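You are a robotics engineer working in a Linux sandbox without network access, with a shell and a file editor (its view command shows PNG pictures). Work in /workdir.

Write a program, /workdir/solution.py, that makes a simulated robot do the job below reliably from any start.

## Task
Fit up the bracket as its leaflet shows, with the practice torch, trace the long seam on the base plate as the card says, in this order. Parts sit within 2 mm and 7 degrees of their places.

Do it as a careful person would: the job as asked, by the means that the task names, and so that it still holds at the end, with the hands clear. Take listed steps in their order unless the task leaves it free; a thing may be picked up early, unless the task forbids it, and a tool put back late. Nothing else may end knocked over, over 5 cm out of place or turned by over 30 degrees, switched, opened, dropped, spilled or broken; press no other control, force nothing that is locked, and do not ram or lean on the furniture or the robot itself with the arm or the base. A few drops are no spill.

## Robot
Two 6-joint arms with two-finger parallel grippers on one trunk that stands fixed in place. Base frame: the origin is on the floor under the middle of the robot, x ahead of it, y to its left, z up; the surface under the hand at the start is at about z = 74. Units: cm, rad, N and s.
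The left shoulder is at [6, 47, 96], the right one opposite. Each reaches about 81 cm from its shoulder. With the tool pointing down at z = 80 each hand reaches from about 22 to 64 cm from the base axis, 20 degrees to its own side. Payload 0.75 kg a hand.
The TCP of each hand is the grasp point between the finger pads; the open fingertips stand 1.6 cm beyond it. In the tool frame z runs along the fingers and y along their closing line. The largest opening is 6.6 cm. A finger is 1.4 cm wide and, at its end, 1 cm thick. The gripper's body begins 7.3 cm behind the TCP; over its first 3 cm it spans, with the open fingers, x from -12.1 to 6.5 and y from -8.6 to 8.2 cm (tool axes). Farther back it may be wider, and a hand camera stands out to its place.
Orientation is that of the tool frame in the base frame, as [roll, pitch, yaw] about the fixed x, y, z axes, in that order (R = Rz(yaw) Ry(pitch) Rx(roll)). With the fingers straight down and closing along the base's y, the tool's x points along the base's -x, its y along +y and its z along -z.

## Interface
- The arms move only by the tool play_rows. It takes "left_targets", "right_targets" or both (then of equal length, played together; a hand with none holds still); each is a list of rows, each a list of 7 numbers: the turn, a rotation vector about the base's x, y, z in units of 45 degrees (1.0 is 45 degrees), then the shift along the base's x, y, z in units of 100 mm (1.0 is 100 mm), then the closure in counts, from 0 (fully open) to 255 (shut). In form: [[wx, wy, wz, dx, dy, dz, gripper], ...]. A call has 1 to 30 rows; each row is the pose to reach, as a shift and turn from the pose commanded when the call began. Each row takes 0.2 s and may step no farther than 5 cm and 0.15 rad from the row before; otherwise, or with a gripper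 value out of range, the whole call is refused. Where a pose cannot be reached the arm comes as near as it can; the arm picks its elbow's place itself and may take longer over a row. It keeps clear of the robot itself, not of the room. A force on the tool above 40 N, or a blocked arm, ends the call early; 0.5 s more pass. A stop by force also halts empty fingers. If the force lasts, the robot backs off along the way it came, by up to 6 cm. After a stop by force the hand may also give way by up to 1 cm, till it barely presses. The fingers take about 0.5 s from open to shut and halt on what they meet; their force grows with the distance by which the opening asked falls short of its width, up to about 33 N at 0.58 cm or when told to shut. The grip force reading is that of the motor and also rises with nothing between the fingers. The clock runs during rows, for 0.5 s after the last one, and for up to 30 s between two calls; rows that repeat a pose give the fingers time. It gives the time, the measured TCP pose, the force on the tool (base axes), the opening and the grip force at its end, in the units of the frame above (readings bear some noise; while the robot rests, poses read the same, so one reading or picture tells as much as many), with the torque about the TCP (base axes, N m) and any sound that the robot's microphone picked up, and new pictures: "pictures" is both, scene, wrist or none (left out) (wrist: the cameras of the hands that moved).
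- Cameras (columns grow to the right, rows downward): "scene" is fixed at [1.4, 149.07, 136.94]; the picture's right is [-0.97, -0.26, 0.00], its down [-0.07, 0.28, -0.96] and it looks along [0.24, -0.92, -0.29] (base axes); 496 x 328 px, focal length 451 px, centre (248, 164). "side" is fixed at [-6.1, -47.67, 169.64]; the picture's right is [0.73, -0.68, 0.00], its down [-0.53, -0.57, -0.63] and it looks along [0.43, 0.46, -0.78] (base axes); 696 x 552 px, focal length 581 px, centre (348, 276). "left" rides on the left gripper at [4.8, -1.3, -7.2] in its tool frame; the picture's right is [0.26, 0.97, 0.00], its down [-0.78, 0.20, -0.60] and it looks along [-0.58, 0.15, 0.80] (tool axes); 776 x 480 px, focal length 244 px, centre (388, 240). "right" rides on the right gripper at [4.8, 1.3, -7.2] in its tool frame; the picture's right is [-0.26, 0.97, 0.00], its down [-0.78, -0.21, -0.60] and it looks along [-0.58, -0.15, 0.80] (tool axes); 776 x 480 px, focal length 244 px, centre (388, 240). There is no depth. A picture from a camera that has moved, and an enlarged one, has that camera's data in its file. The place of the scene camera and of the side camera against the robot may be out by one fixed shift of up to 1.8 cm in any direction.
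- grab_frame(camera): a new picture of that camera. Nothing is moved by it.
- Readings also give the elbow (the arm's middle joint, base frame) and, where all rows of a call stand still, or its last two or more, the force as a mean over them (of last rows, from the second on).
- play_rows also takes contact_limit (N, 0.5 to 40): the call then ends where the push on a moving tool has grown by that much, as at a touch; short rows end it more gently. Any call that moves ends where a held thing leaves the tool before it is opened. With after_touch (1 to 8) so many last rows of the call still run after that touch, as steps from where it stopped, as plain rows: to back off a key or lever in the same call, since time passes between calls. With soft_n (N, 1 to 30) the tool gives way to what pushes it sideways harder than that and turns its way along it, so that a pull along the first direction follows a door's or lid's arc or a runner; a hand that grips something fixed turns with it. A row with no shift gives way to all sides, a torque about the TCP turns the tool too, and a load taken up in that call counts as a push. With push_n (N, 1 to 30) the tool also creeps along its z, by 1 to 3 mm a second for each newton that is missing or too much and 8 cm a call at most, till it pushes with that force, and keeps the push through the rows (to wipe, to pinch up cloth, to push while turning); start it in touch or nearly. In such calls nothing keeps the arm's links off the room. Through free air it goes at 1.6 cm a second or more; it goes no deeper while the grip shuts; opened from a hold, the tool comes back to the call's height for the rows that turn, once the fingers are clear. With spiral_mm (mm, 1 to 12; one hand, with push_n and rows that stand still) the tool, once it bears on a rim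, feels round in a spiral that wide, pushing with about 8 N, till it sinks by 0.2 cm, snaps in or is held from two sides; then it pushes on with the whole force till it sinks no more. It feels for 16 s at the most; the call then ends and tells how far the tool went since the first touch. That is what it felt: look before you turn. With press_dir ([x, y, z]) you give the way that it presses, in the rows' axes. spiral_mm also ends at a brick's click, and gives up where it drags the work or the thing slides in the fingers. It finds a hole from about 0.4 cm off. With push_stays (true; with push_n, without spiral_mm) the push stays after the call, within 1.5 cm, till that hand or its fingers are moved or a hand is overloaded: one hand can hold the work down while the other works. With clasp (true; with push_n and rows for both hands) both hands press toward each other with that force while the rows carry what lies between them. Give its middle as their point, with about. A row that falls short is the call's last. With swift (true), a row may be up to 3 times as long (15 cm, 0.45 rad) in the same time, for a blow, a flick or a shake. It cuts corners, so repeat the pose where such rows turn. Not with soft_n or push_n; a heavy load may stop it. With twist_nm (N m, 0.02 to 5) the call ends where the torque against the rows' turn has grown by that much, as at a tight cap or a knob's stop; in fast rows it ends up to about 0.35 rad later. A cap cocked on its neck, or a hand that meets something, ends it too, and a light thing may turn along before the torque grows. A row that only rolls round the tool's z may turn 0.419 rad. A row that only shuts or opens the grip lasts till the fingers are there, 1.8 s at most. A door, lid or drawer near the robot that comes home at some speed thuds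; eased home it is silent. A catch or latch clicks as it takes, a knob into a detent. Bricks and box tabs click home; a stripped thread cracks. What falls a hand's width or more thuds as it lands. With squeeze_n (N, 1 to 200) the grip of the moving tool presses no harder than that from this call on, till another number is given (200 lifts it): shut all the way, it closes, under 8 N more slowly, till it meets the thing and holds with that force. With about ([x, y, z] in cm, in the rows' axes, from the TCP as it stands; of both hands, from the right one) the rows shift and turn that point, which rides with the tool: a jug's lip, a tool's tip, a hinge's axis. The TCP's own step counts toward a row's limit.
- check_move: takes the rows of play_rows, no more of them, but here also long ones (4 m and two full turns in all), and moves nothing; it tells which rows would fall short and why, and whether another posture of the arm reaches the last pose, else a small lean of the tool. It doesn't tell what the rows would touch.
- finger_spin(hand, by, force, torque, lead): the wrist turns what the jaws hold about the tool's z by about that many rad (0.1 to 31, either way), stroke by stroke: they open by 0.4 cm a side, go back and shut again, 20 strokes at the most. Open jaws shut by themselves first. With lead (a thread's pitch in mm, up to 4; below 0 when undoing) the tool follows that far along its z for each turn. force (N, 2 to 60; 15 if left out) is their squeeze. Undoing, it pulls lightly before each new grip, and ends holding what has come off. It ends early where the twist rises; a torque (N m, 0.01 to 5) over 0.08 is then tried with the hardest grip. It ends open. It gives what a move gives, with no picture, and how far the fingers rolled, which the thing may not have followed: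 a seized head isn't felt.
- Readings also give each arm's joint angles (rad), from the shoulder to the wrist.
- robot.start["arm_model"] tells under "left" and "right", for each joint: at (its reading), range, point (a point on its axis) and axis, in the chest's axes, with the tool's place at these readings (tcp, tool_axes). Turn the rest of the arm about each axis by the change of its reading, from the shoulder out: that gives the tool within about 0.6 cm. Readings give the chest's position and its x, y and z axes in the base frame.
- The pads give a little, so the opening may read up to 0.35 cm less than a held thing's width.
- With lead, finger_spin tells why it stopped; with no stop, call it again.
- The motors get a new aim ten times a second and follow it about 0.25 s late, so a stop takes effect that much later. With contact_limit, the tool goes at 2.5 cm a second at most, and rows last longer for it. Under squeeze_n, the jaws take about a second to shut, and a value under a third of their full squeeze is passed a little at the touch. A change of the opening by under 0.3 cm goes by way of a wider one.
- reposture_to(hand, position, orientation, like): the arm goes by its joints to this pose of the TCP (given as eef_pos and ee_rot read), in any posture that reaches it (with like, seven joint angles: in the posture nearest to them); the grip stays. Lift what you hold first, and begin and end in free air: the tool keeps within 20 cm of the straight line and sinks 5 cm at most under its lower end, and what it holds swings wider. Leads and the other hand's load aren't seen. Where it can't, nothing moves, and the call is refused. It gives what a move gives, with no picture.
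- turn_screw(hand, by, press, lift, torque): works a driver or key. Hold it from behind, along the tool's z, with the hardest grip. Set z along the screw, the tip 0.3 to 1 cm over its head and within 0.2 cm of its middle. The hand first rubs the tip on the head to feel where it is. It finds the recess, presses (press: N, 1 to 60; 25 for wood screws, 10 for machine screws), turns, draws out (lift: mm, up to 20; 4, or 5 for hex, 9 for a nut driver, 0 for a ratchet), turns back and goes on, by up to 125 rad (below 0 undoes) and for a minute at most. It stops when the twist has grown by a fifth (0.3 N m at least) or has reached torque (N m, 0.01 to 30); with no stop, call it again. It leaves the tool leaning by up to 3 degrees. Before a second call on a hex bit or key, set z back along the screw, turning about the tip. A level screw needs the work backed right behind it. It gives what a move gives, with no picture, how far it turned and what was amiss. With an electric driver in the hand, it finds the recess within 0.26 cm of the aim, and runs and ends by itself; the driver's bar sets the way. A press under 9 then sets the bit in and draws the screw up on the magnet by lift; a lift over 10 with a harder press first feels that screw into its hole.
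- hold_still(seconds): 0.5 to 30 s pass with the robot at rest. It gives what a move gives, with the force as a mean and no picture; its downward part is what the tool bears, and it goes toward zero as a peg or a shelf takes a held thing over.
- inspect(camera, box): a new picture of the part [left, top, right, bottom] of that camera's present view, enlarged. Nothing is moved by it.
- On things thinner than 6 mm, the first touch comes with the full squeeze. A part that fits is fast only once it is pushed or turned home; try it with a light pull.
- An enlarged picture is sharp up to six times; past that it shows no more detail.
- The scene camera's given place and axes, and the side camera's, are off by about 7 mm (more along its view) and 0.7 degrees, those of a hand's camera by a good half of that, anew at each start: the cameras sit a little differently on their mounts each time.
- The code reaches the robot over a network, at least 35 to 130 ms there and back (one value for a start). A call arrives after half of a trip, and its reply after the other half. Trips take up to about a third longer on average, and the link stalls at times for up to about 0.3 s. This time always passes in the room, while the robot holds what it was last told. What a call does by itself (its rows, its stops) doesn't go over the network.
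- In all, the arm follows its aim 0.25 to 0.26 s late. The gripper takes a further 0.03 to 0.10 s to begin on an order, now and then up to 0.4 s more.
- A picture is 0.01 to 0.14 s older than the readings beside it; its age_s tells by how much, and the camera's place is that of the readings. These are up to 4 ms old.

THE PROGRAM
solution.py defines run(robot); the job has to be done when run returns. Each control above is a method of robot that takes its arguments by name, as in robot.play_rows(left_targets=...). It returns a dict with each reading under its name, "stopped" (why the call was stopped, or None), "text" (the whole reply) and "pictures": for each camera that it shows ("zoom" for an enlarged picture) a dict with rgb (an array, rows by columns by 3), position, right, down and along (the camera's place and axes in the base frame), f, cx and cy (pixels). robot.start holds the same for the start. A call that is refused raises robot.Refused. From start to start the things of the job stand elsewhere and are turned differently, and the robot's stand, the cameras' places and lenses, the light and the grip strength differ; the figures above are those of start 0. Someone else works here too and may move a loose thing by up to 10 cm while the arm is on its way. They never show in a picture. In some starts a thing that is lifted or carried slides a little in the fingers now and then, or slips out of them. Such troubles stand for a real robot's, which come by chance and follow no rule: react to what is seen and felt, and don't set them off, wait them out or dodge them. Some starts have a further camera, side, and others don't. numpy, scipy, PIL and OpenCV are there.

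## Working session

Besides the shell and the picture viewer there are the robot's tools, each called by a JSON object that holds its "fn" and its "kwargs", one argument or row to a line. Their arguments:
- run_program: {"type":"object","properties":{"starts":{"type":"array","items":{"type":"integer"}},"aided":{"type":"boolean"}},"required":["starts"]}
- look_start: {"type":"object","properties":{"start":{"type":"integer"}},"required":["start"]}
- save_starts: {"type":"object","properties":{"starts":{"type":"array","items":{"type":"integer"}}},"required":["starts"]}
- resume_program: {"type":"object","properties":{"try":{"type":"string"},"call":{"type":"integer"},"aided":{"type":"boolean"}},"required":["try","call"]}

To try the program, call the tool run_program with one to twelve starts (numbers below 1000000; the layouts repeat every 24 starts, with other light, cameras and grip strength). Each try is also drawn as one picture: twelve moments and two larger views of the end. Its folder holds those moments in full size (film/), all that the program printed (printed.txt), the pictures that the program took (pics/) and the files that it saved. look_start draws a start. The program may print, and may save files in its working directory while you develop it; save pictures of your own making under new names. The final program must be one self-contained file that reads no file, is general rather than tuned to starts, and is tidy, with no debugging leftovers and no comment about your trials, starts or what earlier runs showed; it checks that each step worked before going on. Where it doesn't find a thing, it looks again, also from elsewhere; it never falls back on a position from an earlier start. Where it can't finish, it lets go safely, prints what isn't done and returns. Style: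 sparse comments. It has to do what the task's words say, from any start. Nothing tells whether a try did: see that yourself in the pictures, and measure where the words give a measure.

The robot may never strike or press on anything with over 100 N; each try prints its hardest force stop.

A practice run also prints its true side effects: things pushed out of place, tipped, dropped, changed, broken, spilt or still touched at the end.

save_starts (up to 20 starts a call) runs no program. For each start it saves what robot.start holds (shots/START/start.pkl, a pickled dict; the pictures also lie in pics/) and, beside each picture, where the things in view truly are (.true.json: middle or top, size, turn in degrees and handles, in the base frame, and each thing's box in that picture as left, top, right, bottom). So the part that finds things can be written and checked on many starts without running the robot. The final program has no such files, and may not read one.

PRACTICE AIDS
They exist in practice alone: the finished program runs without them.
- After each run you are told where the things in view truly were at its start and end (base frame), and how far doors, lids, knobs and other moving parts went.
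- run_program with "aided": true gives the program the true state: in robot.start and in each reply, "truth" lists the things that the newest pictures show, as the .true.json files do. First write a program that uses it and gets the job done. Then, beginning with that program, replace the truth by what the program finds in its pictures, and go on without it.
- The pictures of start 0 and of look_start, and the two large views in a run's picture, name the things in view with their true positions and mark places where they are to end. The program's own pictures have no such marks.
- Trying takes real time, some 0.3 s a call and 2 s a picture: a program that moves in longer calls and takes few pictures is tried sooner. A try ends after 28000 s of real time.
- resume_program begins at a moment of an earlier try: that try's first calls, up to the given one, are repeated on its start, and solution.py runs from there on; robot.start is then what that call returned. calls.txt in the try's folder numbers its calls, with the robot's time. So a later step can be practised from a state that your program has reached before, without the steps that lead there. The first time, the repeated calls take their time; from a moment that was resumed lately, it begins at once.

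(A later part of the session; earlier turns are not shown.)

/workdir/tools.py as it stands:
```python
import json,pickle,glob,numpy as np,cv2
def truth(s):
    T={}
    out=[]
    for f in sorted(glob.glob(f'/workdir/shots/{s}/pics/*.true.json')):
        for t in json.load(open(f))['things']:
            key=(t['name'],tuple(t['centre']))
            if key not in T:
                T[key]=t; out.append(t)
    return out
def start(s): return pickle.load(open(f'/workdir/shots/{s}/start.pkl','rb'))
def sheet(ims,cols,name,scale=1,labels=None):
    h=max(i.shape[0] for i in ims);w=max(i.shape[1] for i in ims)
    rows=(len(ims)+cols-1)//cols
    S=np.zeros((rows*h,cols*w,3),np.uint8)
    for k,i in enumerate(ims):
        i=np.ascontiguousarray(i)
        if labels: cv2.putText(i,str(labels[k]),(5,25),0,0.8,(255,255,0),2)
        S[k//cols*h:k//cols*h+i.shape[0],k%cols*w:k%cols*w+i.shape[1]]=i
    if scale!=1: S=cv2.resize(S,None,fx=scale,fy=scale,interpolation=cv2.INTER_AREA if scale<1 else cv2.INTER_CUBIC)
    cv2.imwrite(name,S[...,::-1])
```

```bash
cd /workdir && cat src/f_body.py src/g_rig.py src/b_models.py
```

```text
# ---------------------------------------------------------------- the robot's bulk

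def palm_shape(side):
    s = Shape().solid(np.vstack([grid((-3.9, 3.5), (-2.5, 2.5), (-10.5, -7.3)),
                                 grid((-2.4, 2.4), (-8.3, 8.3), (-10.5, -7.3))]), None)
    s.solid(rod([0, 0, -10.5], [0, 0, -22.5], 3.7, count=8), None)
    s.solid(slab([(-12.1, -12.3), (-10.8, -9.8), (-6.3, -11.4), (-3.8, -11.5), (-3.8, -14), (-7.5, -14.4)], 4.6), None)
    return s.solid(grid((3.5, 6.6), (0.2 * side, 2.6 * side), (-10.2, -7.6)), None)


PALM = {'left': palm_shape(-1), 'right': palm_shape(1)}
PALM_SKIN = {hand: np.array([p for p in PALM[hand].skin(1.7) if p[2] > -13] + [p for p in PALM[hand].skin(3.5) if p[2] <= -13])
             for hand in HANDS}
FINGER_SKIN = np.array([p for p in FINGER_BULK[1].skin(0.7) if p[2] > -1] + [p for p in FINGER_BULK[1].skin(1.3) if p[2] <= -1])
LIMB = Shape().solid(rod([0, 0, -2], [0, 0, 31], 4.6, count=8), None)
FOREARM_SKIN = np.vstack([ring([0, 0, z], EZ, 4.6, 6) for z in range(6, 31, 4)])
STAND = Shape().solid(grid((-24, 18.5), (-61, 61), (70, 83.5)), None)
for _hand in HANDS:
    STAND.solid(rod(SHOULDER[_hand] - 13 * EZ, SHOULDER[_hand] + 4 * EZ, 10, 7, 8), None)
MOST_OPEN = 6.6


def hand_skin(hand, opening):
    finger = FINGER_SKIN + EY * opening / 2
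    return np.vstack([finger, finger * [1, -1, 1], PALM_SKIN[hand]])


def hand_bulk(hand, T, opening):
    return [(PALM[hand], T)] + [(FINGER_BULK[k], T @ pose(EY * k * opening / 2)) for k in (-1, 1)]


def limbs(hand, q):
    """Poses of the upper arm and the forearm."""
    _, places, axes = chain(hand, q)
    return [pose(places[..., a, :], tool_axes(places[..., b, :] - places[..., a, :], axes[..., 1, :]))
            for a, b in ((1, 2), (2, 4))]


def distances(points, obstacles, most, floor=TABLE):
    """How far points (..., 3) are from the floor and the obstacles, up to a bound; below 0 inside."""
    flat = points.reshape(-1, 3).astype('f4')
    result = np.minimum(flat[:, 2] - floor, most)
    for shape, T in obstacles:
        corners = apply(T, shape.corners)
        low, high = corners.min(0) - most, corners.max(0) + most
        near = np.flatnonzero(flat[:, 2] < high[2])
        near = near[((flat[near] > low) & (flat[near] < high)).all(1)]
        if len(near):
            local = apply(inv(T), flat[near]).T
            result[near] = np.min([result[near]] + [(p[:, :3] @ local + p[:, 3:]).max(0) for p in shape.planes], 0)
    return result.reshape(points.shape[:-1])


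# ---------------------------------------------------------------- moving the arms

class Arm:
    """One arm's readings, and the lead that its commands need over its sticking joints."""

    def __init__(self, hand, reply):
        self.hand, self.closure, self.bias, self.sure = hand, 0, np.zeros(6), False
        self.read(reply)
        self.aim = self.q

    def read(self, reply):
        self.pose = pose(reply[self.hand + '_eef_pos'], Rotation.from_euler('xyz', reply[self.hand + '_ee_rot']).as_matrix())
        self.q, self.angles = joints_for(self.hand, self.pose), reply[self.hand + '_joint angles']
        if np.isnan(self.q).any():
            self.q = np.delete(self.angles, 2) * ([-1, 1, 1, -1, 1, -1] if self.hand == 'left' else 1)
        self.width = reply[self.hand + '_width']
        self.force = np.array(reply[self.hand + '_contact_force'])

    def aims_for(self, path, rest, weight):
        """Joint commands, a row each, for a path. At rest they lie amid the friction, where the joints do not creep."""
        path = np.vstack([[self.q] * 3, path] + [path[-1]] * 3 * rest)
        recent = (path[3:] - path[:-3]) / 3 + path[3:] - path[2:-1]
        aims = [self.aim]
        for aim in path[3:] + joint_lag(self.hand, path[3:], np.tanh(recent / 0.0005), weight) + self.bias:
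            shift, turn = gap(*tool_at(self.hand, [aim, aims[-1]]))
            aims.extend(np.linspace(aims[-1], aim, int(max(shift / 4.5, turn / 0.12)) + 2)[1:])
        return np.array(aims[1:])

    def stopped_on(self, aims, why):
        """Work out where a stop left the command."""
        if "row's line" in why:
            row = int(why.split(' row ')[1].split()[0])
            self.aim = np.vstack([self.aim, aims])[row - 1:row + 1].mean(0)
        else:
            self.aim, self.sure = self.q, False


class Rig:
    def __init__(self, robot):
        self.robot, self.belief, self.rng = robot, Belief(), np.random.default_rng(0)
        self.arms = {hand: Arm(hand, robot.start) for hand in HANDS}
        self.things, self.heard = [], []
        self.where = self.belief.where
        for hand, arm in self.arms.items():
            self.belief.unknowns(hand + ' errors', ERROR_SPREADS.size)
            self.belief.put(hand, None, arm.pose, *WOBBLE)
            self.belief.rewrite(hand, self.error_map(hand, 1, tool_error(hand, arm.q, np.eye(ERROR_SPREADS.size)).T))
            for q in USUAL_POSTURES * ([-1, 1, 1, -1, 1, -1] if hand == 'left' else 1):
                self.belief.measure(self.error_map(hand, 0, tool_error(hand, q, np.eye(ERROR_SPREADS.size)).T)[3:], np.zeros(3), 0.8)
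        self.take_readings(robot.start)

    def error_map(self, hand, keep, F):
        J = np.zeros((6, len(self.belief.P)))
        J[:, self.belief.span[hand]], J[:, self.belief.span[hand + ' errors']] = keep * np.eye(6), F
        return J

    def take_readings(self, reply):
        self.heard += [line for line in reply['text'].splitlines() if line.startswith('heard')]
        for hand, arm in self.arms.items():
            before, wobble = arm.q, self.wobble(hand)
            arm.read(reply)
            keep = self.likeness(before, arm.q) if (before != arm.q).any() else np.ones(6)
            F, F_before = (tool_error(hand, q, np.eye(ERROR_SPREADS.size)).T for q in (arm.q, before))
            self.belief.fix(hand, None, arm.pose @ nudge(F @ self.belief.values[hand + ' errors'] + keep * wobble))
            self.belief.rewrite(hand, self.error_map(hand, keep, F - keep[:, None] * F_before))
            self.belief.loosen(hand, *np.sqrt(1 - keep[2:4] ** 2) * WOBBLE)
            for k in (-1, 1):
                self.belief.fix(f'{hand} finger {k}', hand, pose(EY * k * arm.width / 2))

    @staticmethod
    def likeness(a, b):
        return np.exp(-norm(a - b, axis=-1)[..., None] / 0.8) * np.repeat([0.88, 0.99], 3)

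    def wobble(self, hand):
        """What is known of the tool's error here, beyond what its parameters tell."""
        arm = self.arms[hand]
        return twist_of(inv(arm.pose) @ self.where(hand)) - tool_error(hand, arm.q, self.belief.values[hand + ' errors'])

    def error_at(self, hand, q):
        wobble = self.likeness(q, self.arms[hand].q) * self.wobble(hand)
        return nudge(tool_error(hand, q, self.belief.values[hand + ' errors']) + wobble)

    def true_pose(self, hand, q):
        return tool_at(hand, q) @ self.error_at(hand, q)

    def joints(self, hand, T, rounds=2):
        """The readings at which the tool truly is at these poses."""
        shape, T = T.shape[:-2], T.reshape(-1, 4, 4)
        q = joints_for(hand, T @ inv(self.error_at(hand, self.arms[hand].q)))
        for _ in range(rounds):
            ok = leeway(q) > -0.3
            q[ok] = joints_for(hand, T[ok] @ inv(self.error_at(hand, q[ok])))
        return q.reshape(shape + (6,))

    def held(self, hand):
        return next((name for name in self.things if self.belief.parent[name] == hand), None)

    def weight(self, hand):
        return WEIGHT[kind_of(self.held(hand))] if self.held(hand) else 0

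    def scenery(self, skip=()):
        return [(STAND, np.eye(4))] + [(shape_of(name), self.where(name)) for name in self.things
                                      if name not in skip and self.belief.parent[name] not in HANDS]

    def arm_bulk(self, hand, skip=(), q=None):
        arm, load = self.arms[hand], self.held(hand)
        T, q = (self.where(hand), arm.q) if q is None else (self.true_pose(hand, q), q)
        bulk = hand_bulk(hand, T, arm.width) + [(LIMB, part) for part in limbs(hand, q)]
        return bulk + ([(shape_of(load), T @ self.where(load, hand))] if load and load not in skip else [])

    def obstacles(self, hand, skip=()):
        return self.scenery(skip) + self.arm_bulk(other(hand), skip)

    def skin(self, hand):
        load, skin = self.held(hand), hand_skin(hand, self.arms[hand].width)
        return np.vstack([skin, apply(self.where(load, hand), SKINS[kind_of(load)])]) if load else skin

    def room(self, hand, q, skin, obstacles, most=2.5, floor=TABLE):
        """The least clearance of hand and forearm in each of the postures (N, 6)."""
        if len(q) > 400:
            return np.concatenate([self.room(hand, part, skin, obstacles, most, floor) for part in np.array_split(q, 2)])
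        T, forearm = self.true_pose(hand, q), limbs(hand, q)[1]
        points = np.concatenate([apply(T, skin), apply(forearm, FOREARM_SKIN)], 1)
        own = apply(inv(forearm) @ T, skin[norm(skin[:, :2], axis=1) > 6])
        own = norm(own - np.clip(own[..., 2:], 0, 26) * EZ, axis=-1) - 3
        doubt = np.r_[ramp(-skin[:, 2], 2, 8) * 0.4, np.zeros(len(FOREARM_SKIN))]
        return np.minimum((distances(points, obstacles, most + 0.4, floor) - doubt).min(1), own.min(1, initial=most) * 3)

    def play(self, hand, path, rest=True, push=0, learn=False, **options):
        """Follow joint readings, one a row, bearing down with the push (N). Gives the last reply."""
        arm = self.arms[hand]
        if not arm.sure:
            self.restate(hand)
        aims = arm.aims_for(path, rest, self.weight(hand) - push)
        for part in np.array_split(aims, len(aims) // 25 + 1):
            start, poses = tool_at(hand, arm.aim), tool_at(hand, part)
            rows = np.c_[rotvec(poses[:, :3, :3] @ start[:3, :3].T) / (np.pi / 4), (poses[:, :3, 3] - start[:3, 3]) / 10,
                         np.full(len(poses), arm.closure)]
            reply = self.robot.play_rows(**{hand + '_targets': rows.tolist()}, **options)
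            self.take_readings(reply)
            if reply['stopped']:
                arm.stopped_on(part, reply['stopped'])
                return reply
            arm.aim = part[-1]
        if rest or learn:
            arm.bias = np.clip(arm.bias + 0.4 * (path[-1] - arm.q), -0.012, 0.012)
        return reply

    def restate(self, hand):
        """Rows count from the commanded pose, which no reading gives: command it outright, where the robot lets it."""
        arm = self.arms[hand]
        aim = arm.q + joint_lag(hand, arm.q, 0, self.weight(hand))
        T = tool_at(hand, aim)
        try:
            self.take_readings(self.robot.reposture_to(
                hand=hand, position=T[:3, 3].tolist(), like=list(arm.angles),
                orientation=Rotation.from_matrix(T[:3, :3]).as_euler('xyz').tolist()))
        except self.robot.Refused:
            return
        arm.aim, arm.bias, arm.sure = aim, np.zeros(6), True

    def line(self, hand, start, goal, step=1.0):
        shift, turn = gap(start, goal)
        return self.joints(hand, between(start, goal, int(max(shift, turn * 25) / step) + 1))

    def slide(self, hand, goal, step=1.0, **options):
        """Move the tool in a straight line."""
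        path = self.line(hand, self.where(hand), goal, step)
        if leeway(path).min() < -0.1:
            raise Trouble(f'the {hand} hand cannot reach there')
        return self.play(hand, sparing(hand, self.arms[hand].q, path, self.weight(hand)), **options)

    def settle(self, hand, goal, point=(0, 0, 0), tolerance=0.05, upright=0.4, tries=6):
        """Creep till that point of the tool is where the goal puts it, its height counting by `upright`."""
        arm, point, weights = self.arms[hand], np.asarray(point, float), np.array([2, 2, 2, 1, 1, upright])
        for attempt in range(tries + 1):
            T = self.where(hand)
            miss = np.r_[rotvec(goal[:3, :3] @ T[:3, :3].T), apply(goal, point) - apply(T, point)]
            if attempt == tries or (norm((miss * weights)[3:]) < tolerance and norm(miss[:3]) < 0.015 + tolerance / 20):
                return norm((miss * weights)[3:])
            J = jacobian(hand, arm.q, point)
            for used in ([3, 4, 5], [0, 3, 4, 5], [0, 2, 3, 4, 5], range(6)):
                step = np.zeros(6)
                step[used] = np.linalg.lstsq(J[:, used] * weights[:, None], miss * weights, rcond=1e-3)[0]
                left = (miss - J @ step) * weights
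                if norm(left[3:]) < 0.6 * tolerance and norm(left[:3]) < 0.02:
                    break
            path = np.linspace(arm.q, arm.q + step, int(norm(miss[3:]) / 0.6 + norm(miss[:3]) / 0.04) + 2)[1:]
            self.play(hand, sparing(hand, arm.q, path, self.weight(hand)))

    def grip(self, hand, opening, **options):
        """Open or shut the fingers, a little at a time."""
        arm = self.arms[hand]
        start = min(arm.width + 0.4 * (opening > arm.width), MOST_OPEN)
        widths = np.linspace(start, min(opening, MOST_OPEN), int(abs(opening - start) / 0.8) + 3)[1:]
        rows = [[0, 0, 0, 0, 0, 0, round(255 * (1 - width / MOST_OPEN))] for width in np.r_[widths, widths[-1]]]
        arm.closure = rows[-1][-1]
        reply = self.robot.play_rows(**{hand + '_targets': rows}, **options)
        self.take_readings(reply)
        return self.arms[hand].width

    def steps(self, hand, a, b):
        shift, turn = gap(*tool_at(hand, [a, b]))
        return np.linspace(a, b, int(max(shift / 2.2, turn / 0.085, abs(a - b).max() / 0.085)) + 2)[1:]

    def route(self, hand, goal, berth=3.0):
        """A path of joint readings to the goal that keeps clear of everything and slows near things, or None."""
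        start, skin, obstacles = self.arms[hand].q, self.skin(hand), self.obstacles(hand)
        ends = self.true_pose(hand, np.array([start, goal]))
        end_room = self.room(hand, np.array([start, goal]), skin, obstacles, berth)

        def clear(path):
            away = norm(self.true_pose(hand, path)[:, None, :3, 3] - ends[:, :3, 3], axis=-1)
            need = np.minimum(berth, (end_room - 0.25 + 0.08 * berth * away).min(1))
            return self.room(hand, path, skin, obstacles, berth) >= need - 1e-3

        ups = [shifted(T, way * d) for T in ends for way in (EZ, -T[:3, 2], unit(SHOULDER[hand] + 25 * EZ - T[:3, 3]))
               for d in (4, 9, 16)]
        blends = start + (goal - start) * self.rng.uniform(0, 1, (90, 6))
        blends += self.rng.normal(size=blends.shape) * [0.3, 0.3, 0.3, 0.3, 0.3, 0.3] - [0, 0.2, 0, 0, 0, 0]
        if shoulder_load(hand, start, self.weight(hand)) > MOST_LIFT:
            folds = self.rng.uniform([-0.1, 0, -0.8, -0.8, -0.4, -0.3], [0.1, 0, 0.1, 0.8, 1.8, 0.3], (150, 6))
            folds = start + folds * self.rng.uniform(0.1, 1, (150, 1)) ** 0.5
            blends = np.vstack([blends, folds, folds[:40] - [0, 0.3, -0.2, 0, 0, 0]])
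        nodes = np.vstack([self.joints(hand, np.array(ups)), blends])
        nodes = nodes[leeway(nodes) > 0]
        nodes = np.vstack([start, goal, nodes[clear(nodes)]])
        lengths = norm((nodes[:, None] - nodes) * [2.5, 2.5, 2, 1, 1, 0.5], axis=-1) + 0.15
        loads = [shoulder_load(hand, nodes[:, None] * (1 - s) + nodes * s, self.weight(hand)) for s in (0, 0.5, 1)]
        lengths += 12 * (np.max(loads, 0) - MOST_LIFT).clip(0) * ramp(nodes[:, None, 1] - nodes[:, 1], 0, 0.03)
        checked = set()
        for _ in range(400):
            before = dijkstra(lengths.T, indices=1, return_predecessors=True)[1]
            if before[0] < 0:
                break
            order = [0]
            while order[-1] != 1:
                order.append(before[order[-1]])
            for a, b in zip(order, order[1:]):
                if (a, b) not in checked and not clear(self.steps(hand, nodes[a], nodes[b])).all():
                    lengths[a, b] = lengths[b, a] = 0
                    break
                checked.add((a, b))
            else:
                path = np.vstack([start] + [self.steps(hand, nodes[a], nodes[b]) for a, b in zip(order, order[1:])])
                room = self.room(hand, path, skin, obstacles, 5)
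                rows = np.r_[0, np.cumsum(5 / np.minimum(room[1:], room[:-1]).clip(1.5, 5))]
                at = np.linspace(0, rows[-1], int(rows[-1]) + 2)[1:]
                return np.stack([np.interp(at, rows, angles) for angles in path.T], 1)
        return self.route(hand, goal, 1.4) if berth > 1.4 else None

    def travel(self, hand, goal):
        path = self.route(hand, goal)
        if path is None:
            raise Trouble(f'no free way for the {hand} arm')
        stopped = self.play(hand, path)['stopped']
        if stopped:
            raise Trouble(f'the {hand} arm was stopped: {stopped}')


# ---------------------------------------------------------------- the things, in their own frames (cm)

RED, BLUE, TEAL, COPPER, YELLOW, CREAM, STEEL, BLACK = range(1, 9)
BLOCK_TOP = 2.8
PIN_HOLES = (-9.7, 9.7)
SLOTS = [(-6.11, -5.5, -1.46, 0.25), (-4.66, -2.15, 1.29, 1.9), (1.35, 3.86, 1.29, 1.9), (6.83, 7.44, -1.86, 0.85)]
NOZZLE = unit([0, 1, -1])
TIP = np.array([0, 17.35, -6.95])


def jig_shape():
    s = Shape()
    s.solid(np.vstack([grid((-13.47, 13.47), (-5.46, 5.46), (0, 0.9)), oblong(-13.37, 13.37, -5.38, 5.38, 1)]), 0.06, BLUE)
    s.outline(oblong(-5, 5, -5.2, -3.8, 1), EZ, 0.03).paint(BLUE, grid((-6.5, 0, 6.5), (-2.5, 4), (1,)))
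    for k in (-1, 1):
        s.solid(grid((8.4 * k, 11.8 * k), (-3.7, 3.7), (1, BLOCK_TOP)))
        s.outline(ring([9.7 * k, 0, BLOCK_TOP], EZ, 0.48), EZ)
        profile = [(0, 0), (0.65, 0), (0.65, 0.78), (0.31, 0.78), (0, 0.38)]
        s.solid(np.array([[(11.08 + a) * k, y, BLOCK_TOP + z] for a, z in profile for y in (-1.2, 1.2)]), 0.04)
        for side in (-1, 1):
            s.solid(np.array([[x * k, (2.98 + a) * side, BLOCK_TOP + z] for a, z in profile for x in (9.2, 10.8)]), 0.04)
    return s


def board_shape():
    s = Shape(0.15).solid(grid((-12, 12), (-14.5, 14.5), (0, 1.2)), 0.04, CREAM)
    s.paint(CREAM, grid((-10, 0, 10), (-3, 7), (1.2,))).paint(-CREAM, ring([0, 0, 0], EZ, 19, 8))
    for k in (-1, 1):
        s.solid(grid((8.0 * k, 9.0 * k), (-13.0, -6.0), (1.2, 2.4)), None)
        s.solid(rod([9.5 * k, 1.5, 1.2], [9.5 * k, 1.5, 3.4], 0.9), 0.04)
        s.outline(ring([9.5 * k, 1.5, 3.4], EZ, 0.47), EZ, 0.04)
    behind_web = (s.marks[:, 1] > 14) & (abs(s.marks[:, 0]) < 8)
    s.marks = s.marks[~behind_web]
    return s


def base_shape():
    s = Shape().solid(grid((-11, 11), (-2.9, 2.9), (-0.3, 0.3))).paint(STEEL, grid((-8.3, 0, 8.3), (-1.7, 1.7), (0,)))
    for k in (-1, 1):
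        for slot in SLOTS:
            s.outline(oblong(*slot, 0.3 * k), EZ * k)
        for x in PIN_HOLES:
            s.outline(ring([x, 0, 0.3 * k], EZ, 0.48), EZ * k)
    return s


def plate_shape(outline, tabs):
    s = Shape().solid(slab(outline)).paint(STEEL, (slab(outline)[::2] + slab(outline).mean(0)) / 2)
    for a, b in tabs:
        foot = grid((a + 0.12, b - 0.12), (-0.15, 0.15), (-0.6,))
        s.solid(np.vstack([grid((a, b), (-0.25, 0.25), (0, -0.35)), foot]), 0.04)
    return s


def pin_shape():
    s = Shape(0.05).solid(np.vstack([rod([0, 0, 0], [0, 0, 2.25], 0.89), ring([0, 0, 2.4], EZ, 0.8)]), 0.03, RED)
    s.paint(RED, grid((-0.3, 0.3), (0,), (0.5, 1.9)))
    return s.solid(np.vstack([rod([0, 0, 0], [0, 0, -1.85], 0.4), ring([0, 0, -2], EZ, 0.28)]), 0.03)


def torch_shape():
    s = Shape()
    ball = unit(np.array([v for v in itertools.product((-1, 0, 1), repeat=3) if any(v)]))
    s.solid((grid((-0.67, 0.67), (-5.5, 5.37), (-0.94, 0.94))[:, None] + 0.82 * ball).reshape(-1, 3), 0.04, TEAL, smooth=True)
    s.solid(rod([0, -6.2, 0], [0, -8.5, 0], 1.41, 1.1), 0.06, smooth=True)
    s.solid(rod([0, 6, 0], [0, 7.1, 0], 1.0), None)
    back = [TIP - NOZZLE * d for d in (7.19, 3.1, 1.38, 0.15)]
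    s.tube([[0, 7.1, 0], [0, 8.9, 0], [0, 10, -0.12], [0, 11, -0.62], back[0]], 0.68, 0.05)
    s.solid(np.vstack([rod(back[0], back[1], 0.95), ring(back[2], NOZZLE, 0.685)]), 0.03, COPPER)
    s.paint(TEAL, grid((0,), (-5, -2, 2, 5), (0,))).paint(COPPER, [TIP - NOZZLE * d for d in (2.5, 4.3, 6.2)])
    return s.solid(np.vstack([rod(back[2], back[3], 0.195, count=12), ring(TIP, NOZZLE, 0.08, 12)]), 0.02, YELLOW, True)


def rest_shape():
    s = Shape(0.15).solid(grid((-4, 4), (-7, 7), (0, 0.4)), 0.06)
    for k in (-1, 1):
        s.solid(grid((-2.2, 2.2), (4.8 * k, 5.6 * k), (0.4, 6.6)), 0.06)
        for side in (-1, 1):
            prong = [(1.7, 6.6), (2.2, 6.6), (1.7, 7.8), (2.4, 9.8), (2.9, 9.7)]
            s.solid(np.array([[x * side, y * k, z] for x, z in prong for y in (4.8, 5.6)]), 0.1)
    return s.paint(BLACK, oblong(-3, 3, -5.5, 5.5, 0.4)).paint(-BLACK, ring([0, 0, 0], EZ, 10, 6) * [0.8, 1, 1])


def sign_shape(width):
    """A printed card that leans back on its foot."""
    def face(across, up):
        return np.array([[x * width / 2, -9.6 + 13.9 * y, 0.2 + 26.2 * y] for x, y in grid(across, up)])

    s = Shape(0.4).solid(np.vstack([face((-1, 1), (0, 1)) + 0.1 * EY, oblong(-width / 2, width / 2, -9.5, 9.6, 0)]), None)
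    s.outline(face((-1, 1), (0, 1))[[0, 1, 3, 2]], unit([0, -26.2, 13.9]), 0.15)
    s.paint(CREAM, face((-0.85, 0, 0.85), (0.08, 0.45, 0.8))).paint(-CREAM, face((-1.12, -0.4, 0.4, 1.12), (-0.1, 1.08)))
    return s.paint(YELLOW if width < 40 else -YELLOW, face((-0.9, -0.3, 0.3, 0.9), (0.9, 0.97)))


def finger_shape(side):
    """A finger, with its pad in the plane y = 0."""
    p = np.array([[0.94, -0.01, 1.47], [-0.04, -0.03, 1.43], [-2.165, 0.56, -4.5], [1.67, 0.44, -2.5],
                  [0.305, 0.17, -0.285], [-1.19, 0.575, -4.5], [0.74, 0.395, -2.5], [0.91, 0.14, 1.55],
                  [1.72, 1.9, -2.5], [-0.04, 0.14, 1.5], [-2.6, 0.7, -5.8], [-2.6, 2.6, -5.8], [1.9, 0.6, -3.5],
                  [1.9, 2.3, -3.5]]) * [1, side, 1]
    s = Shape()
    for a, b in ((0, 1), (1, 2), (0, 3), (4, 5), (4, 6)):
        s.edge(p[a], p[b], -EY * side, -EY * side)
    s.edge(p[7], p[8], EX, EX)
    return s, Shape().solid(p, None).solid(KNUCKLE * [1, side, 1], None)


KNUCKLE = np.array([[x, y, z] for x, z in ((1.8, -3.3), (2.65, -4.6), (2.7, -5.5), (2.3, -6.3), (1.6, -7.3), (-2.6, -7.3),
                                           (-2.6, -5.5)) for y in (0.65, 2.6)])
FINGERS = {side: finger_shape(side) for side in (-1, 1)}
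FINGER_BULK = {side: Shape().solid(np.array([[x, y * side, z] for z, xs, ys in (
    (1.6, (-0.7, 0.9), (0, 1.0)), (-1.6, (-1.2, 1.5), (0, 1.6)), (-3.5, (-1.9, 1.9), (0.5, 2.3)),
    (-5.5, (-2.6, 2.7), (0.65, 2.6)), (-7.3, (-2.6, 2.3), (0.65, 2.6))) for x in xs for y in ys]), None) for side in (-1, 1)}
GUSSET = [(-1.85, 0), (1.85, 0), (1.85, 5.15), (0.83, 5.15), (-1.85, 1.4)]
END_PLATE = [(-2.6, 0), (2.6, 0), (2.6, 6.6), (-0.07, 6.6), (-2.6, 3.4)]
WEB = [(-7.2, 0), (7.2, 0), (7.2, 6), (-7.2, 6)]
SHAPES = {
    'jig': jig_shape(), 'board': board_shape(), 'base': base_shape(), 'pin': pin_shape(), 'torch': torch_shape(),
    'rest': rest_shape(), 'leaflet': sign_shape(42), 'card': sign_shape(30),
    'web': plate_shape(WEB, [(-4.2, -1.8), (1.8, 4.2)]),
    'gusset': plate_shape(GUSSET, [(-0.8, 0.8)]),
    'end': plate_shape(END_PLATE, [(-1.8, 0.8)]),
}
FIXTURES = ('jig', 'card', 'leaflet', 'board', 'rest')
PLATES = ('web', 'gusset', 'end')
WEIGHT = {'base': 5.9, 'web': 3.4, 'gusset': 0.55, 'end': 1.2, 'pin': 0.2, 'torch': 3.8}
ACROSS = rot(EZ * np.pi / 2)
ON_BOARD = {'base': pose([0, -9.5, 2.7]), 'web': pose([0, 12, 1.2]),
            'gusset': pose([-3.2, 1.5, 1.2], ACROSS), 'end': pose([3.2, 2.0, 1.2], ACROSS)}
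SKINS = {kind: SHAPES[kind].skin(0.9) for kind in ('base', 'pin', 'torch', 'web', 'gusset', 'end')}


def kind_of(name):
    return name.split()[0]


def shape_of(name):
    return SHAPES[kind_of(name)]
```

```bash
cd /workdir && cat why.py dv.py src/y_dev.py sm.py; ls runs | tail -8; ls runs/028_start2 | head -20; grep -n "STEP\|TROUBLE" runs/028_start2/trace.txt | head -8
```

```text
import sys
from dv import *
def why(r,n,h,T=None):
    g=grasps_of(kind_of(n));T=r.where(n) if T is None else T;tools=T@g.pose
    a=r.arms[h];q=joints_for(h,tools);q2=joints_for(h,backed(tools));ok=(leeway(q)>0.04)&(leeway(q2)>0.04)&(apply(tools,PALM[h].corners[:16])[...,2].min(1)>TABLE+.5)
    print(n,h,'grasps',len(ok),'reach',ok.sum());rows=[]
    for j in np.flatnonzero(ok):
        pts=apply(tools[j],hand_skin(h,g.opening[j]));d={m:distances(pts,[(shape_of(m),r.where(m))],3,0).min() for m in r.things if m!=n};d['table']=pts[:,2].min()-TABLE;d['stand']=distances(pts,[(STAND,np.eye(4))],3,0).min()
        m=min(d,key=d.get);rows.append((round(float(d[m]),2),m,g.width[j],round(g.cost[j],1),tools[j][:3,2]))
    for x in sorted(rows,key=lambda x:-x[0])[:4]: print('  ',x)
def load(run,c):
    r=restore(run+'$',c)
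    for h in HANDS:
        if len(r.belief.values[h+' errors'])!=ERROR_SPREADS.size: r.belief.values[h+' errors']=np.zeros(ERROR_SPREADS.size)
    return r
if __name__=='__main__':
    r=load(sys.argv[1],int(sys.argv[2]))
    for h in HANDS: why(r,sys.argv[3],h)
import glob,os
from tools import *
np.set_printoptions(precision=2,suppress=True,linewidth=170)
def source(upto='z'): return ''.join(open(f).read() for f in sorted(glob.glob('/workdir/src/[a-w]_*.py')) if os.path.basename(f)[0]<=upto)
for _f in sorted(glob.glob('/workdir/src/[a-w]_*.py')): exec(compile(open(_f).read(),_f,'exec'))
def draw(picture,items,blockers=[],im=None):
    im=picture.rgb.copy() if im is None else im
    for shape,T,col in items:
        m=edges_in_view(picture,shape,T,[b for b in blockers if b[1] is not T],1500)
        for u in picture.pixels(apply(T,m[:,:3])): cv2.circle(im,tuple(int(round(a*16)) for a in u),10,col,-1,cv2.LINE_AA,4)
    return im
def readT(r,h): return pose(r[h+'_eef_pos'],Rotation.from_euler('xyz',r[h+'_ee_rot']).as_matrix())
def readq(r,h): return joints_for(h,readT(r,h))
class Fake: pass
def restore(run,call,cls=None):
    d=glob.glob(f'/workdir/runs/{run}*'.replace('$*',''))[0];L=pickle.load(open(d+'/log.pkl','rb'));S=pickle.load(open(d+'/states.pkl','rb'))
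    f=Fake();f.start=dict(L[0][2]);f.start['pictures']={k:{**v,'rgb':cv2.imdecode(v['rgb'],1)} for k,v in f.start['pictures'].items()}
    r=(cls or globals().get('Job') or Hands)(f);s=S[max(k for k in S if k<=call)]
    r.belief.__dict__.update(s['belief']);r.belief.P=r.belief.P.astype(float);r.things=s['things']
    for h in HANDS: r.arms[h].__dict__.update(s['arms'][h])
    r.__dict__.update(s.get('rest',{}));r.placed={n:Seat(*v) for n,v in r.placed.items()}
    r.log=L
    return r
def logged_picture(r,call):
    n,kw,rep=r.log[call];v=list(rep['pictures'].values())[0]
    return Picture(kw['camera'],{**v,'rgb':cv2.imdecode(v['rgb'],1)})


# ================================================================ DEV ONLY
import pickle, time, traceback, sys
np.set_printoptions(precision=2, suppress=True, linewidth=200)


class Recorder:
    def __init__(self, robot):
        self.robot, self.start, self.Refused, self.log = robot, robot.start, robot.Refused, [('start', {}, self.slim(robot.start))]
        self.truth = robot.start.get('truth')
        self.last = robot.start

    def slim(self, r):
        r = dict(r)
        r['pictures'] = {k: {**v, 'rgb': cv2.imencode('.jpg', v['rgb'], [cv2.IMWRITE_JPEG_QUALITY, 97, cv2.IMWRITE_JPEG_SAMPLING_FACTOR, cv2.IMWRITE_JPEG_SAMPLING_FACTOR_444])[1]} for k, v in (r.get('pictures') or {}).items()}
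        return r

    def __getattr__(self, name):
        def call(**kw):
            r = getattr(self.robot, name)(**kw)
            self.log.append((name, kw, self.slim(r)))
            if r.get('truth'): self.truth = r['truth']
            if 'clock' in r and 'left_eef_pos' in r: self.last = r
            for k in r.get('text', '').split('\n'):
                if any(w in k for w in ('click', 'thud', 'sound', 'hear', 'crack')): note('SOUND', k)
            if r.get('stopped'): note('STOP', r['stopped'][:150])
            return r
        return call


REC = None
TRACE = []
def note(*a):
    TRACE.append(' '.join([f'[{len(REC.log) - 1 if REC else 0}]'] + [str(x) for x in a]))


def overlay(rig, picture, names, found):
    im = picture.rgb.copy()
    im = (255 * (im / 255) ** 0.7).astype('u1')
    screens = rig.screens(picture.camera)
    for n in names:
        shape = FINGERS[int(n.split()[-1])][0] if 'finger' in n else shape_of(n)
        T = rig.where(n, picture.camera + ' camera')
        m = edges_in_view(picture, shape, T, [b for k, b in screens if k != n], 400)
        col = (0, 255, 0) if found.get(n, 0) >= 0.5 else (255, 0, 255)
        for u in picture.pixels(apply(T, m[:, :3])): cv2.circle(im, tuple(int(round(a * 16)) for a in u), 12, col, -1, cv2.LINE_AA, 4)
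    cv2.putText(im, f'{len(REC.log) - 1} {picture.camera} ' + ' '.join(f'{k}:{v:.2f}' for k, v in found.items()), (4, 16), 0, 0.5, (255, 255, 0), 1, cv2.LINE_AA)
    cv2.imwrite(f'o{len(REC.log) - 1:04d}_{picture.camera}.jpg', im[..., ::-1])


_observe = Eyes.observe
def observe(self, picture, names, *a, **k):
    before = {n: self.where(n, picture.camera + ' camera') for n in names}
    found = _observe(self, picture, names, *a, **k)
    if sys._getframe(2).f_code.co_name == 'hunt': return found
    note('see', picture.camera, f'x{picture.f / self.lenses[picture.camera].f:.1f}', ' '.join(
        f"{n}:{v:.2f}/{gap(before[n], self.where(n, picture.camera + ' camera'))[0]:.2f}" for n, v in found.items()))
    overlay(self, picture, names, found)
    return found
Eyes.observe = observe


def harness(robot, body):
    global REC
    REC = Recorder(robot)
    t = time.process_time()
    try:
        body(REC)
    except Exception:
        note(traceback.format_exc()); print(traceback.format_exc()[-150:])
    note('cpu', round(time.process_time() - t))
    open('trace.txt', 'w').write('\n'.join(TRACE) + '\n')
    pickle.dump(REC.log, open('log.pkl', 'wb'))
    pickle.dump(STATES, open('states.pkl', 'wb'))


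JIGS = [(51,-17),(55,-20),(53,-9),(46,-3),(51,-22),(53,-16),(51.5,-19.2),(52,-13),(50,-16),(57,-17),(51.9,-19),(49,-19),(54,-21),(51,-19),(57,-4),(50,-9),(57,-24),(47,-15),(56,6),(52,-13),(58,-21),(47,-18),(51.5,-19),(52,-20)]


def traced(cls, name, describe):
    inner = getattr(cls, name)
    def outer(self, *a, **k):
        t = time.process_time()
        result = inner(self, *a, **k)
        note(name, describe(self, result, *a, **k), f'({time.process_time() - t:.1f}s)' if time.process_time() - t > 1 else '')
        return result
    setattr(cls, name, outer)


def tilt_of(T): return round(np.degrees(np.arccos(-T[2, 2])))
traced(Planner, 'plan', lambda s, r, n, *a: f'{n} {r[1]:.1f} {r[0].action} {r[0].hand} w{r[0].grasp.width:.1f} c{r[0].grasp.cost:.1f} z{r[0].grasp.pose[:3, 2]} p{r[0].grasp.pose[:3, 3]}')
traced(Rig, 'travel', lambda s, r, h, q: f'{h} {s.where(h)[:3, 3]} tilt {tilt_of(s.where(h))} q{q}')
traced(Eyes, 'hunt', lambda s, r, f, st, p, n, b: f'{f} {n} {r}')
traced(Rig, 'settle', lambda s, r, h, *a, **k: f'{h} left {r:.3f}')
traced(Rig, 'grip', lambda s, r, h, o, **k: f'{h} {o:.1f} -> {r} F{s.arms[h].force}')
traced(Rig, 'slide', lambda s, r, h, T, *a, **k: f'{h} miss {s.where(h)[:3, 3] - T[:3, 3]} F{s.arms[h].force} ')
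traced(Hands, 'watch', lambda s, r, h, p, *a, **k: f"{h} dist {norm(s.where(h + ' camera')[:3, 3] - p.mean(0)):.0f}")


_play = Rig.play
def play(self, hand, path, *a, **k):
    q, b = self.arms[hand].q, self.arms[hand].bias
    r = _play(self, hand, path, *a, **k)
    if 0: note('  play', hand, 'want', ((path[-1] - q) * 1e3).round(1), 'got', ((self.arms[hand].q - q) * 1e3).round(1), 'bias', (b * 1e3).round(1))
    return r
Rig.play = play
def resumed(robot, run, call):
    import glob
    d = glob.glob(f'/workdir/runs/{run}')[0]; L = pickle.load(open(d + '/log.pkl', 'rb')); S = pickle.load(open(d + '/states.pkl', 'rb'))
    robot.start = dict(L[0][2]); robot.start['pictures'] = {k: {**v, 'rgb': cv2.imdecode(v['rgb'], 1)} for k, v in robot.start['pictures'].items()}
    robot.log[:] = L[:call + 1]
    r = Job(robot); s = S[call]
    r.belief.__dict__.update(s['belief']); r.belief.P = r.belief.P.astype(float); r.things = s['things']
    for h in HANDS: r.arms[h].__dict__.update(s['arms'][h])
    r.__dict__.update(s.get('rest', {}))
    r.placed = {n: Seat(*v) for n, v in r.placed.items()}
    return r


STATES = {}
_take = Rig.take_readings
def snapshot(rig):
    import copy
    STATES[len(REC.log) - 1] = copy.deepcopy(dict(belief={**rig.belief.__dict__, 'P': rig.belief.P.astype('f4')}, arms={h: a.__dict__ for h, a in rig.arms.items()}, things=rig.things, rest={k: {n: tuple(s) for n, s in v.items()} if k == 'placed' else v for k, v in rig.__dict__.items() if k not in ('robot', 'belief', 'arms', 'where', 'lenses', 'things', 'rng')}))
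def snapped(cls, name):
    inner = getattr(cls, name)
    def outer(self, *a, **k):
        snapshot(self)
        return inner(self, *a, **k)
    setattr(cls, name, outer)
snapped(Planner, 'plan'); snapped(Rig, 'route'); snapped(Eyes, 'observe')
import sys,glob,re
for d in sorted(glob.glob(f'/workdir/runs/{sys.argv[1]}*')):
    out=[];last=None
    for l in open(d+'/trace.txt'):
        m=re.match(r'\[(\d+)\] (STEP|TROUBLE|missing|cpu|SOUND|STOP|misses|bead|hunted|hunt|plan|Traceback)(.*)',l)
        if re.match(r'\w*(Error|Refused)',l): out.append(l.strip()[:120])
        if not m: continue
        c,k,t=m.groups();t=t.strip()
        if k=='missing': t='' if t=='[] []' else 'miss'+re.sub(r"['\[\] ]",'',t)
        elif k=='STEP': t=f'|{c} {t}'
        elif k=='SOUND': t=t[7:]
        elif k=='plan': w=t.replace('pin ','pin').split();t=w[2]+w[3][0].upper() if w[2] in('pass','lay') else ''
        elif k=='TROUBLE': t=f'!{c} '+t[:75]
        elif k=='STOP': t='STOP'
        elif k=='hunt': t='' if 'None' in t else 'hunt:'+t.split()[0]
        elif k=='hunted': t='' if t.endswith('None') else 'slid'
        elif k=='misses': t='tip'+max(re.findall(r'[\d.]+',t),key=float)
        elif k=='bead': t='bead'+'/'.join(x[:4] for x in t.split())
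        else: t=k+t
        if t and t!=last: out.append(t);last=t
    s=' '.join(out);print(d.split('_')[-1],s if len(s)<520 else s[:450]+' ... '+s[-60:])
027_start6
027_start8
028_start0
028_start1
028_start2
028_start3
028_start4
028_start5
calls.txt
film
film.png
log.pkl
o0004_left.jpg
o0008_right.jpg
o0017_left.jpg
o0017_right.jpg
o0017_scene.jpg
o0017_side.jpg
o0020_left.jpg
o0020_right.jpg
o0020_side.jpg
o0023_left.jpg
o0023_right.jpg
o0023_side.jpg
o0026_left.jpg
o0026_right.jpg
o0026_side.jpg
o0029_left.jpg
101:[49] STEP base
190:[136] STEP pin 0
248:[183] STEP pin 1
251:[183] TROUBLE Trouble('no way to bring the pin 1 to its place')
293:[225] STEP pin 1
296:[225] TROUBLE Trouble('no way to bring the pin 1 to its place')
336:[263] STEP pin 1
339:[263] TROUBLE Trouble('no way to bring the pin 1 to its place')
```

```bash
cd /workdir && awk '$1>=366 && $1<=440' runs/028_start5/trace.txt | cut -c1-230 | head -150
```

```text
(no output)
```

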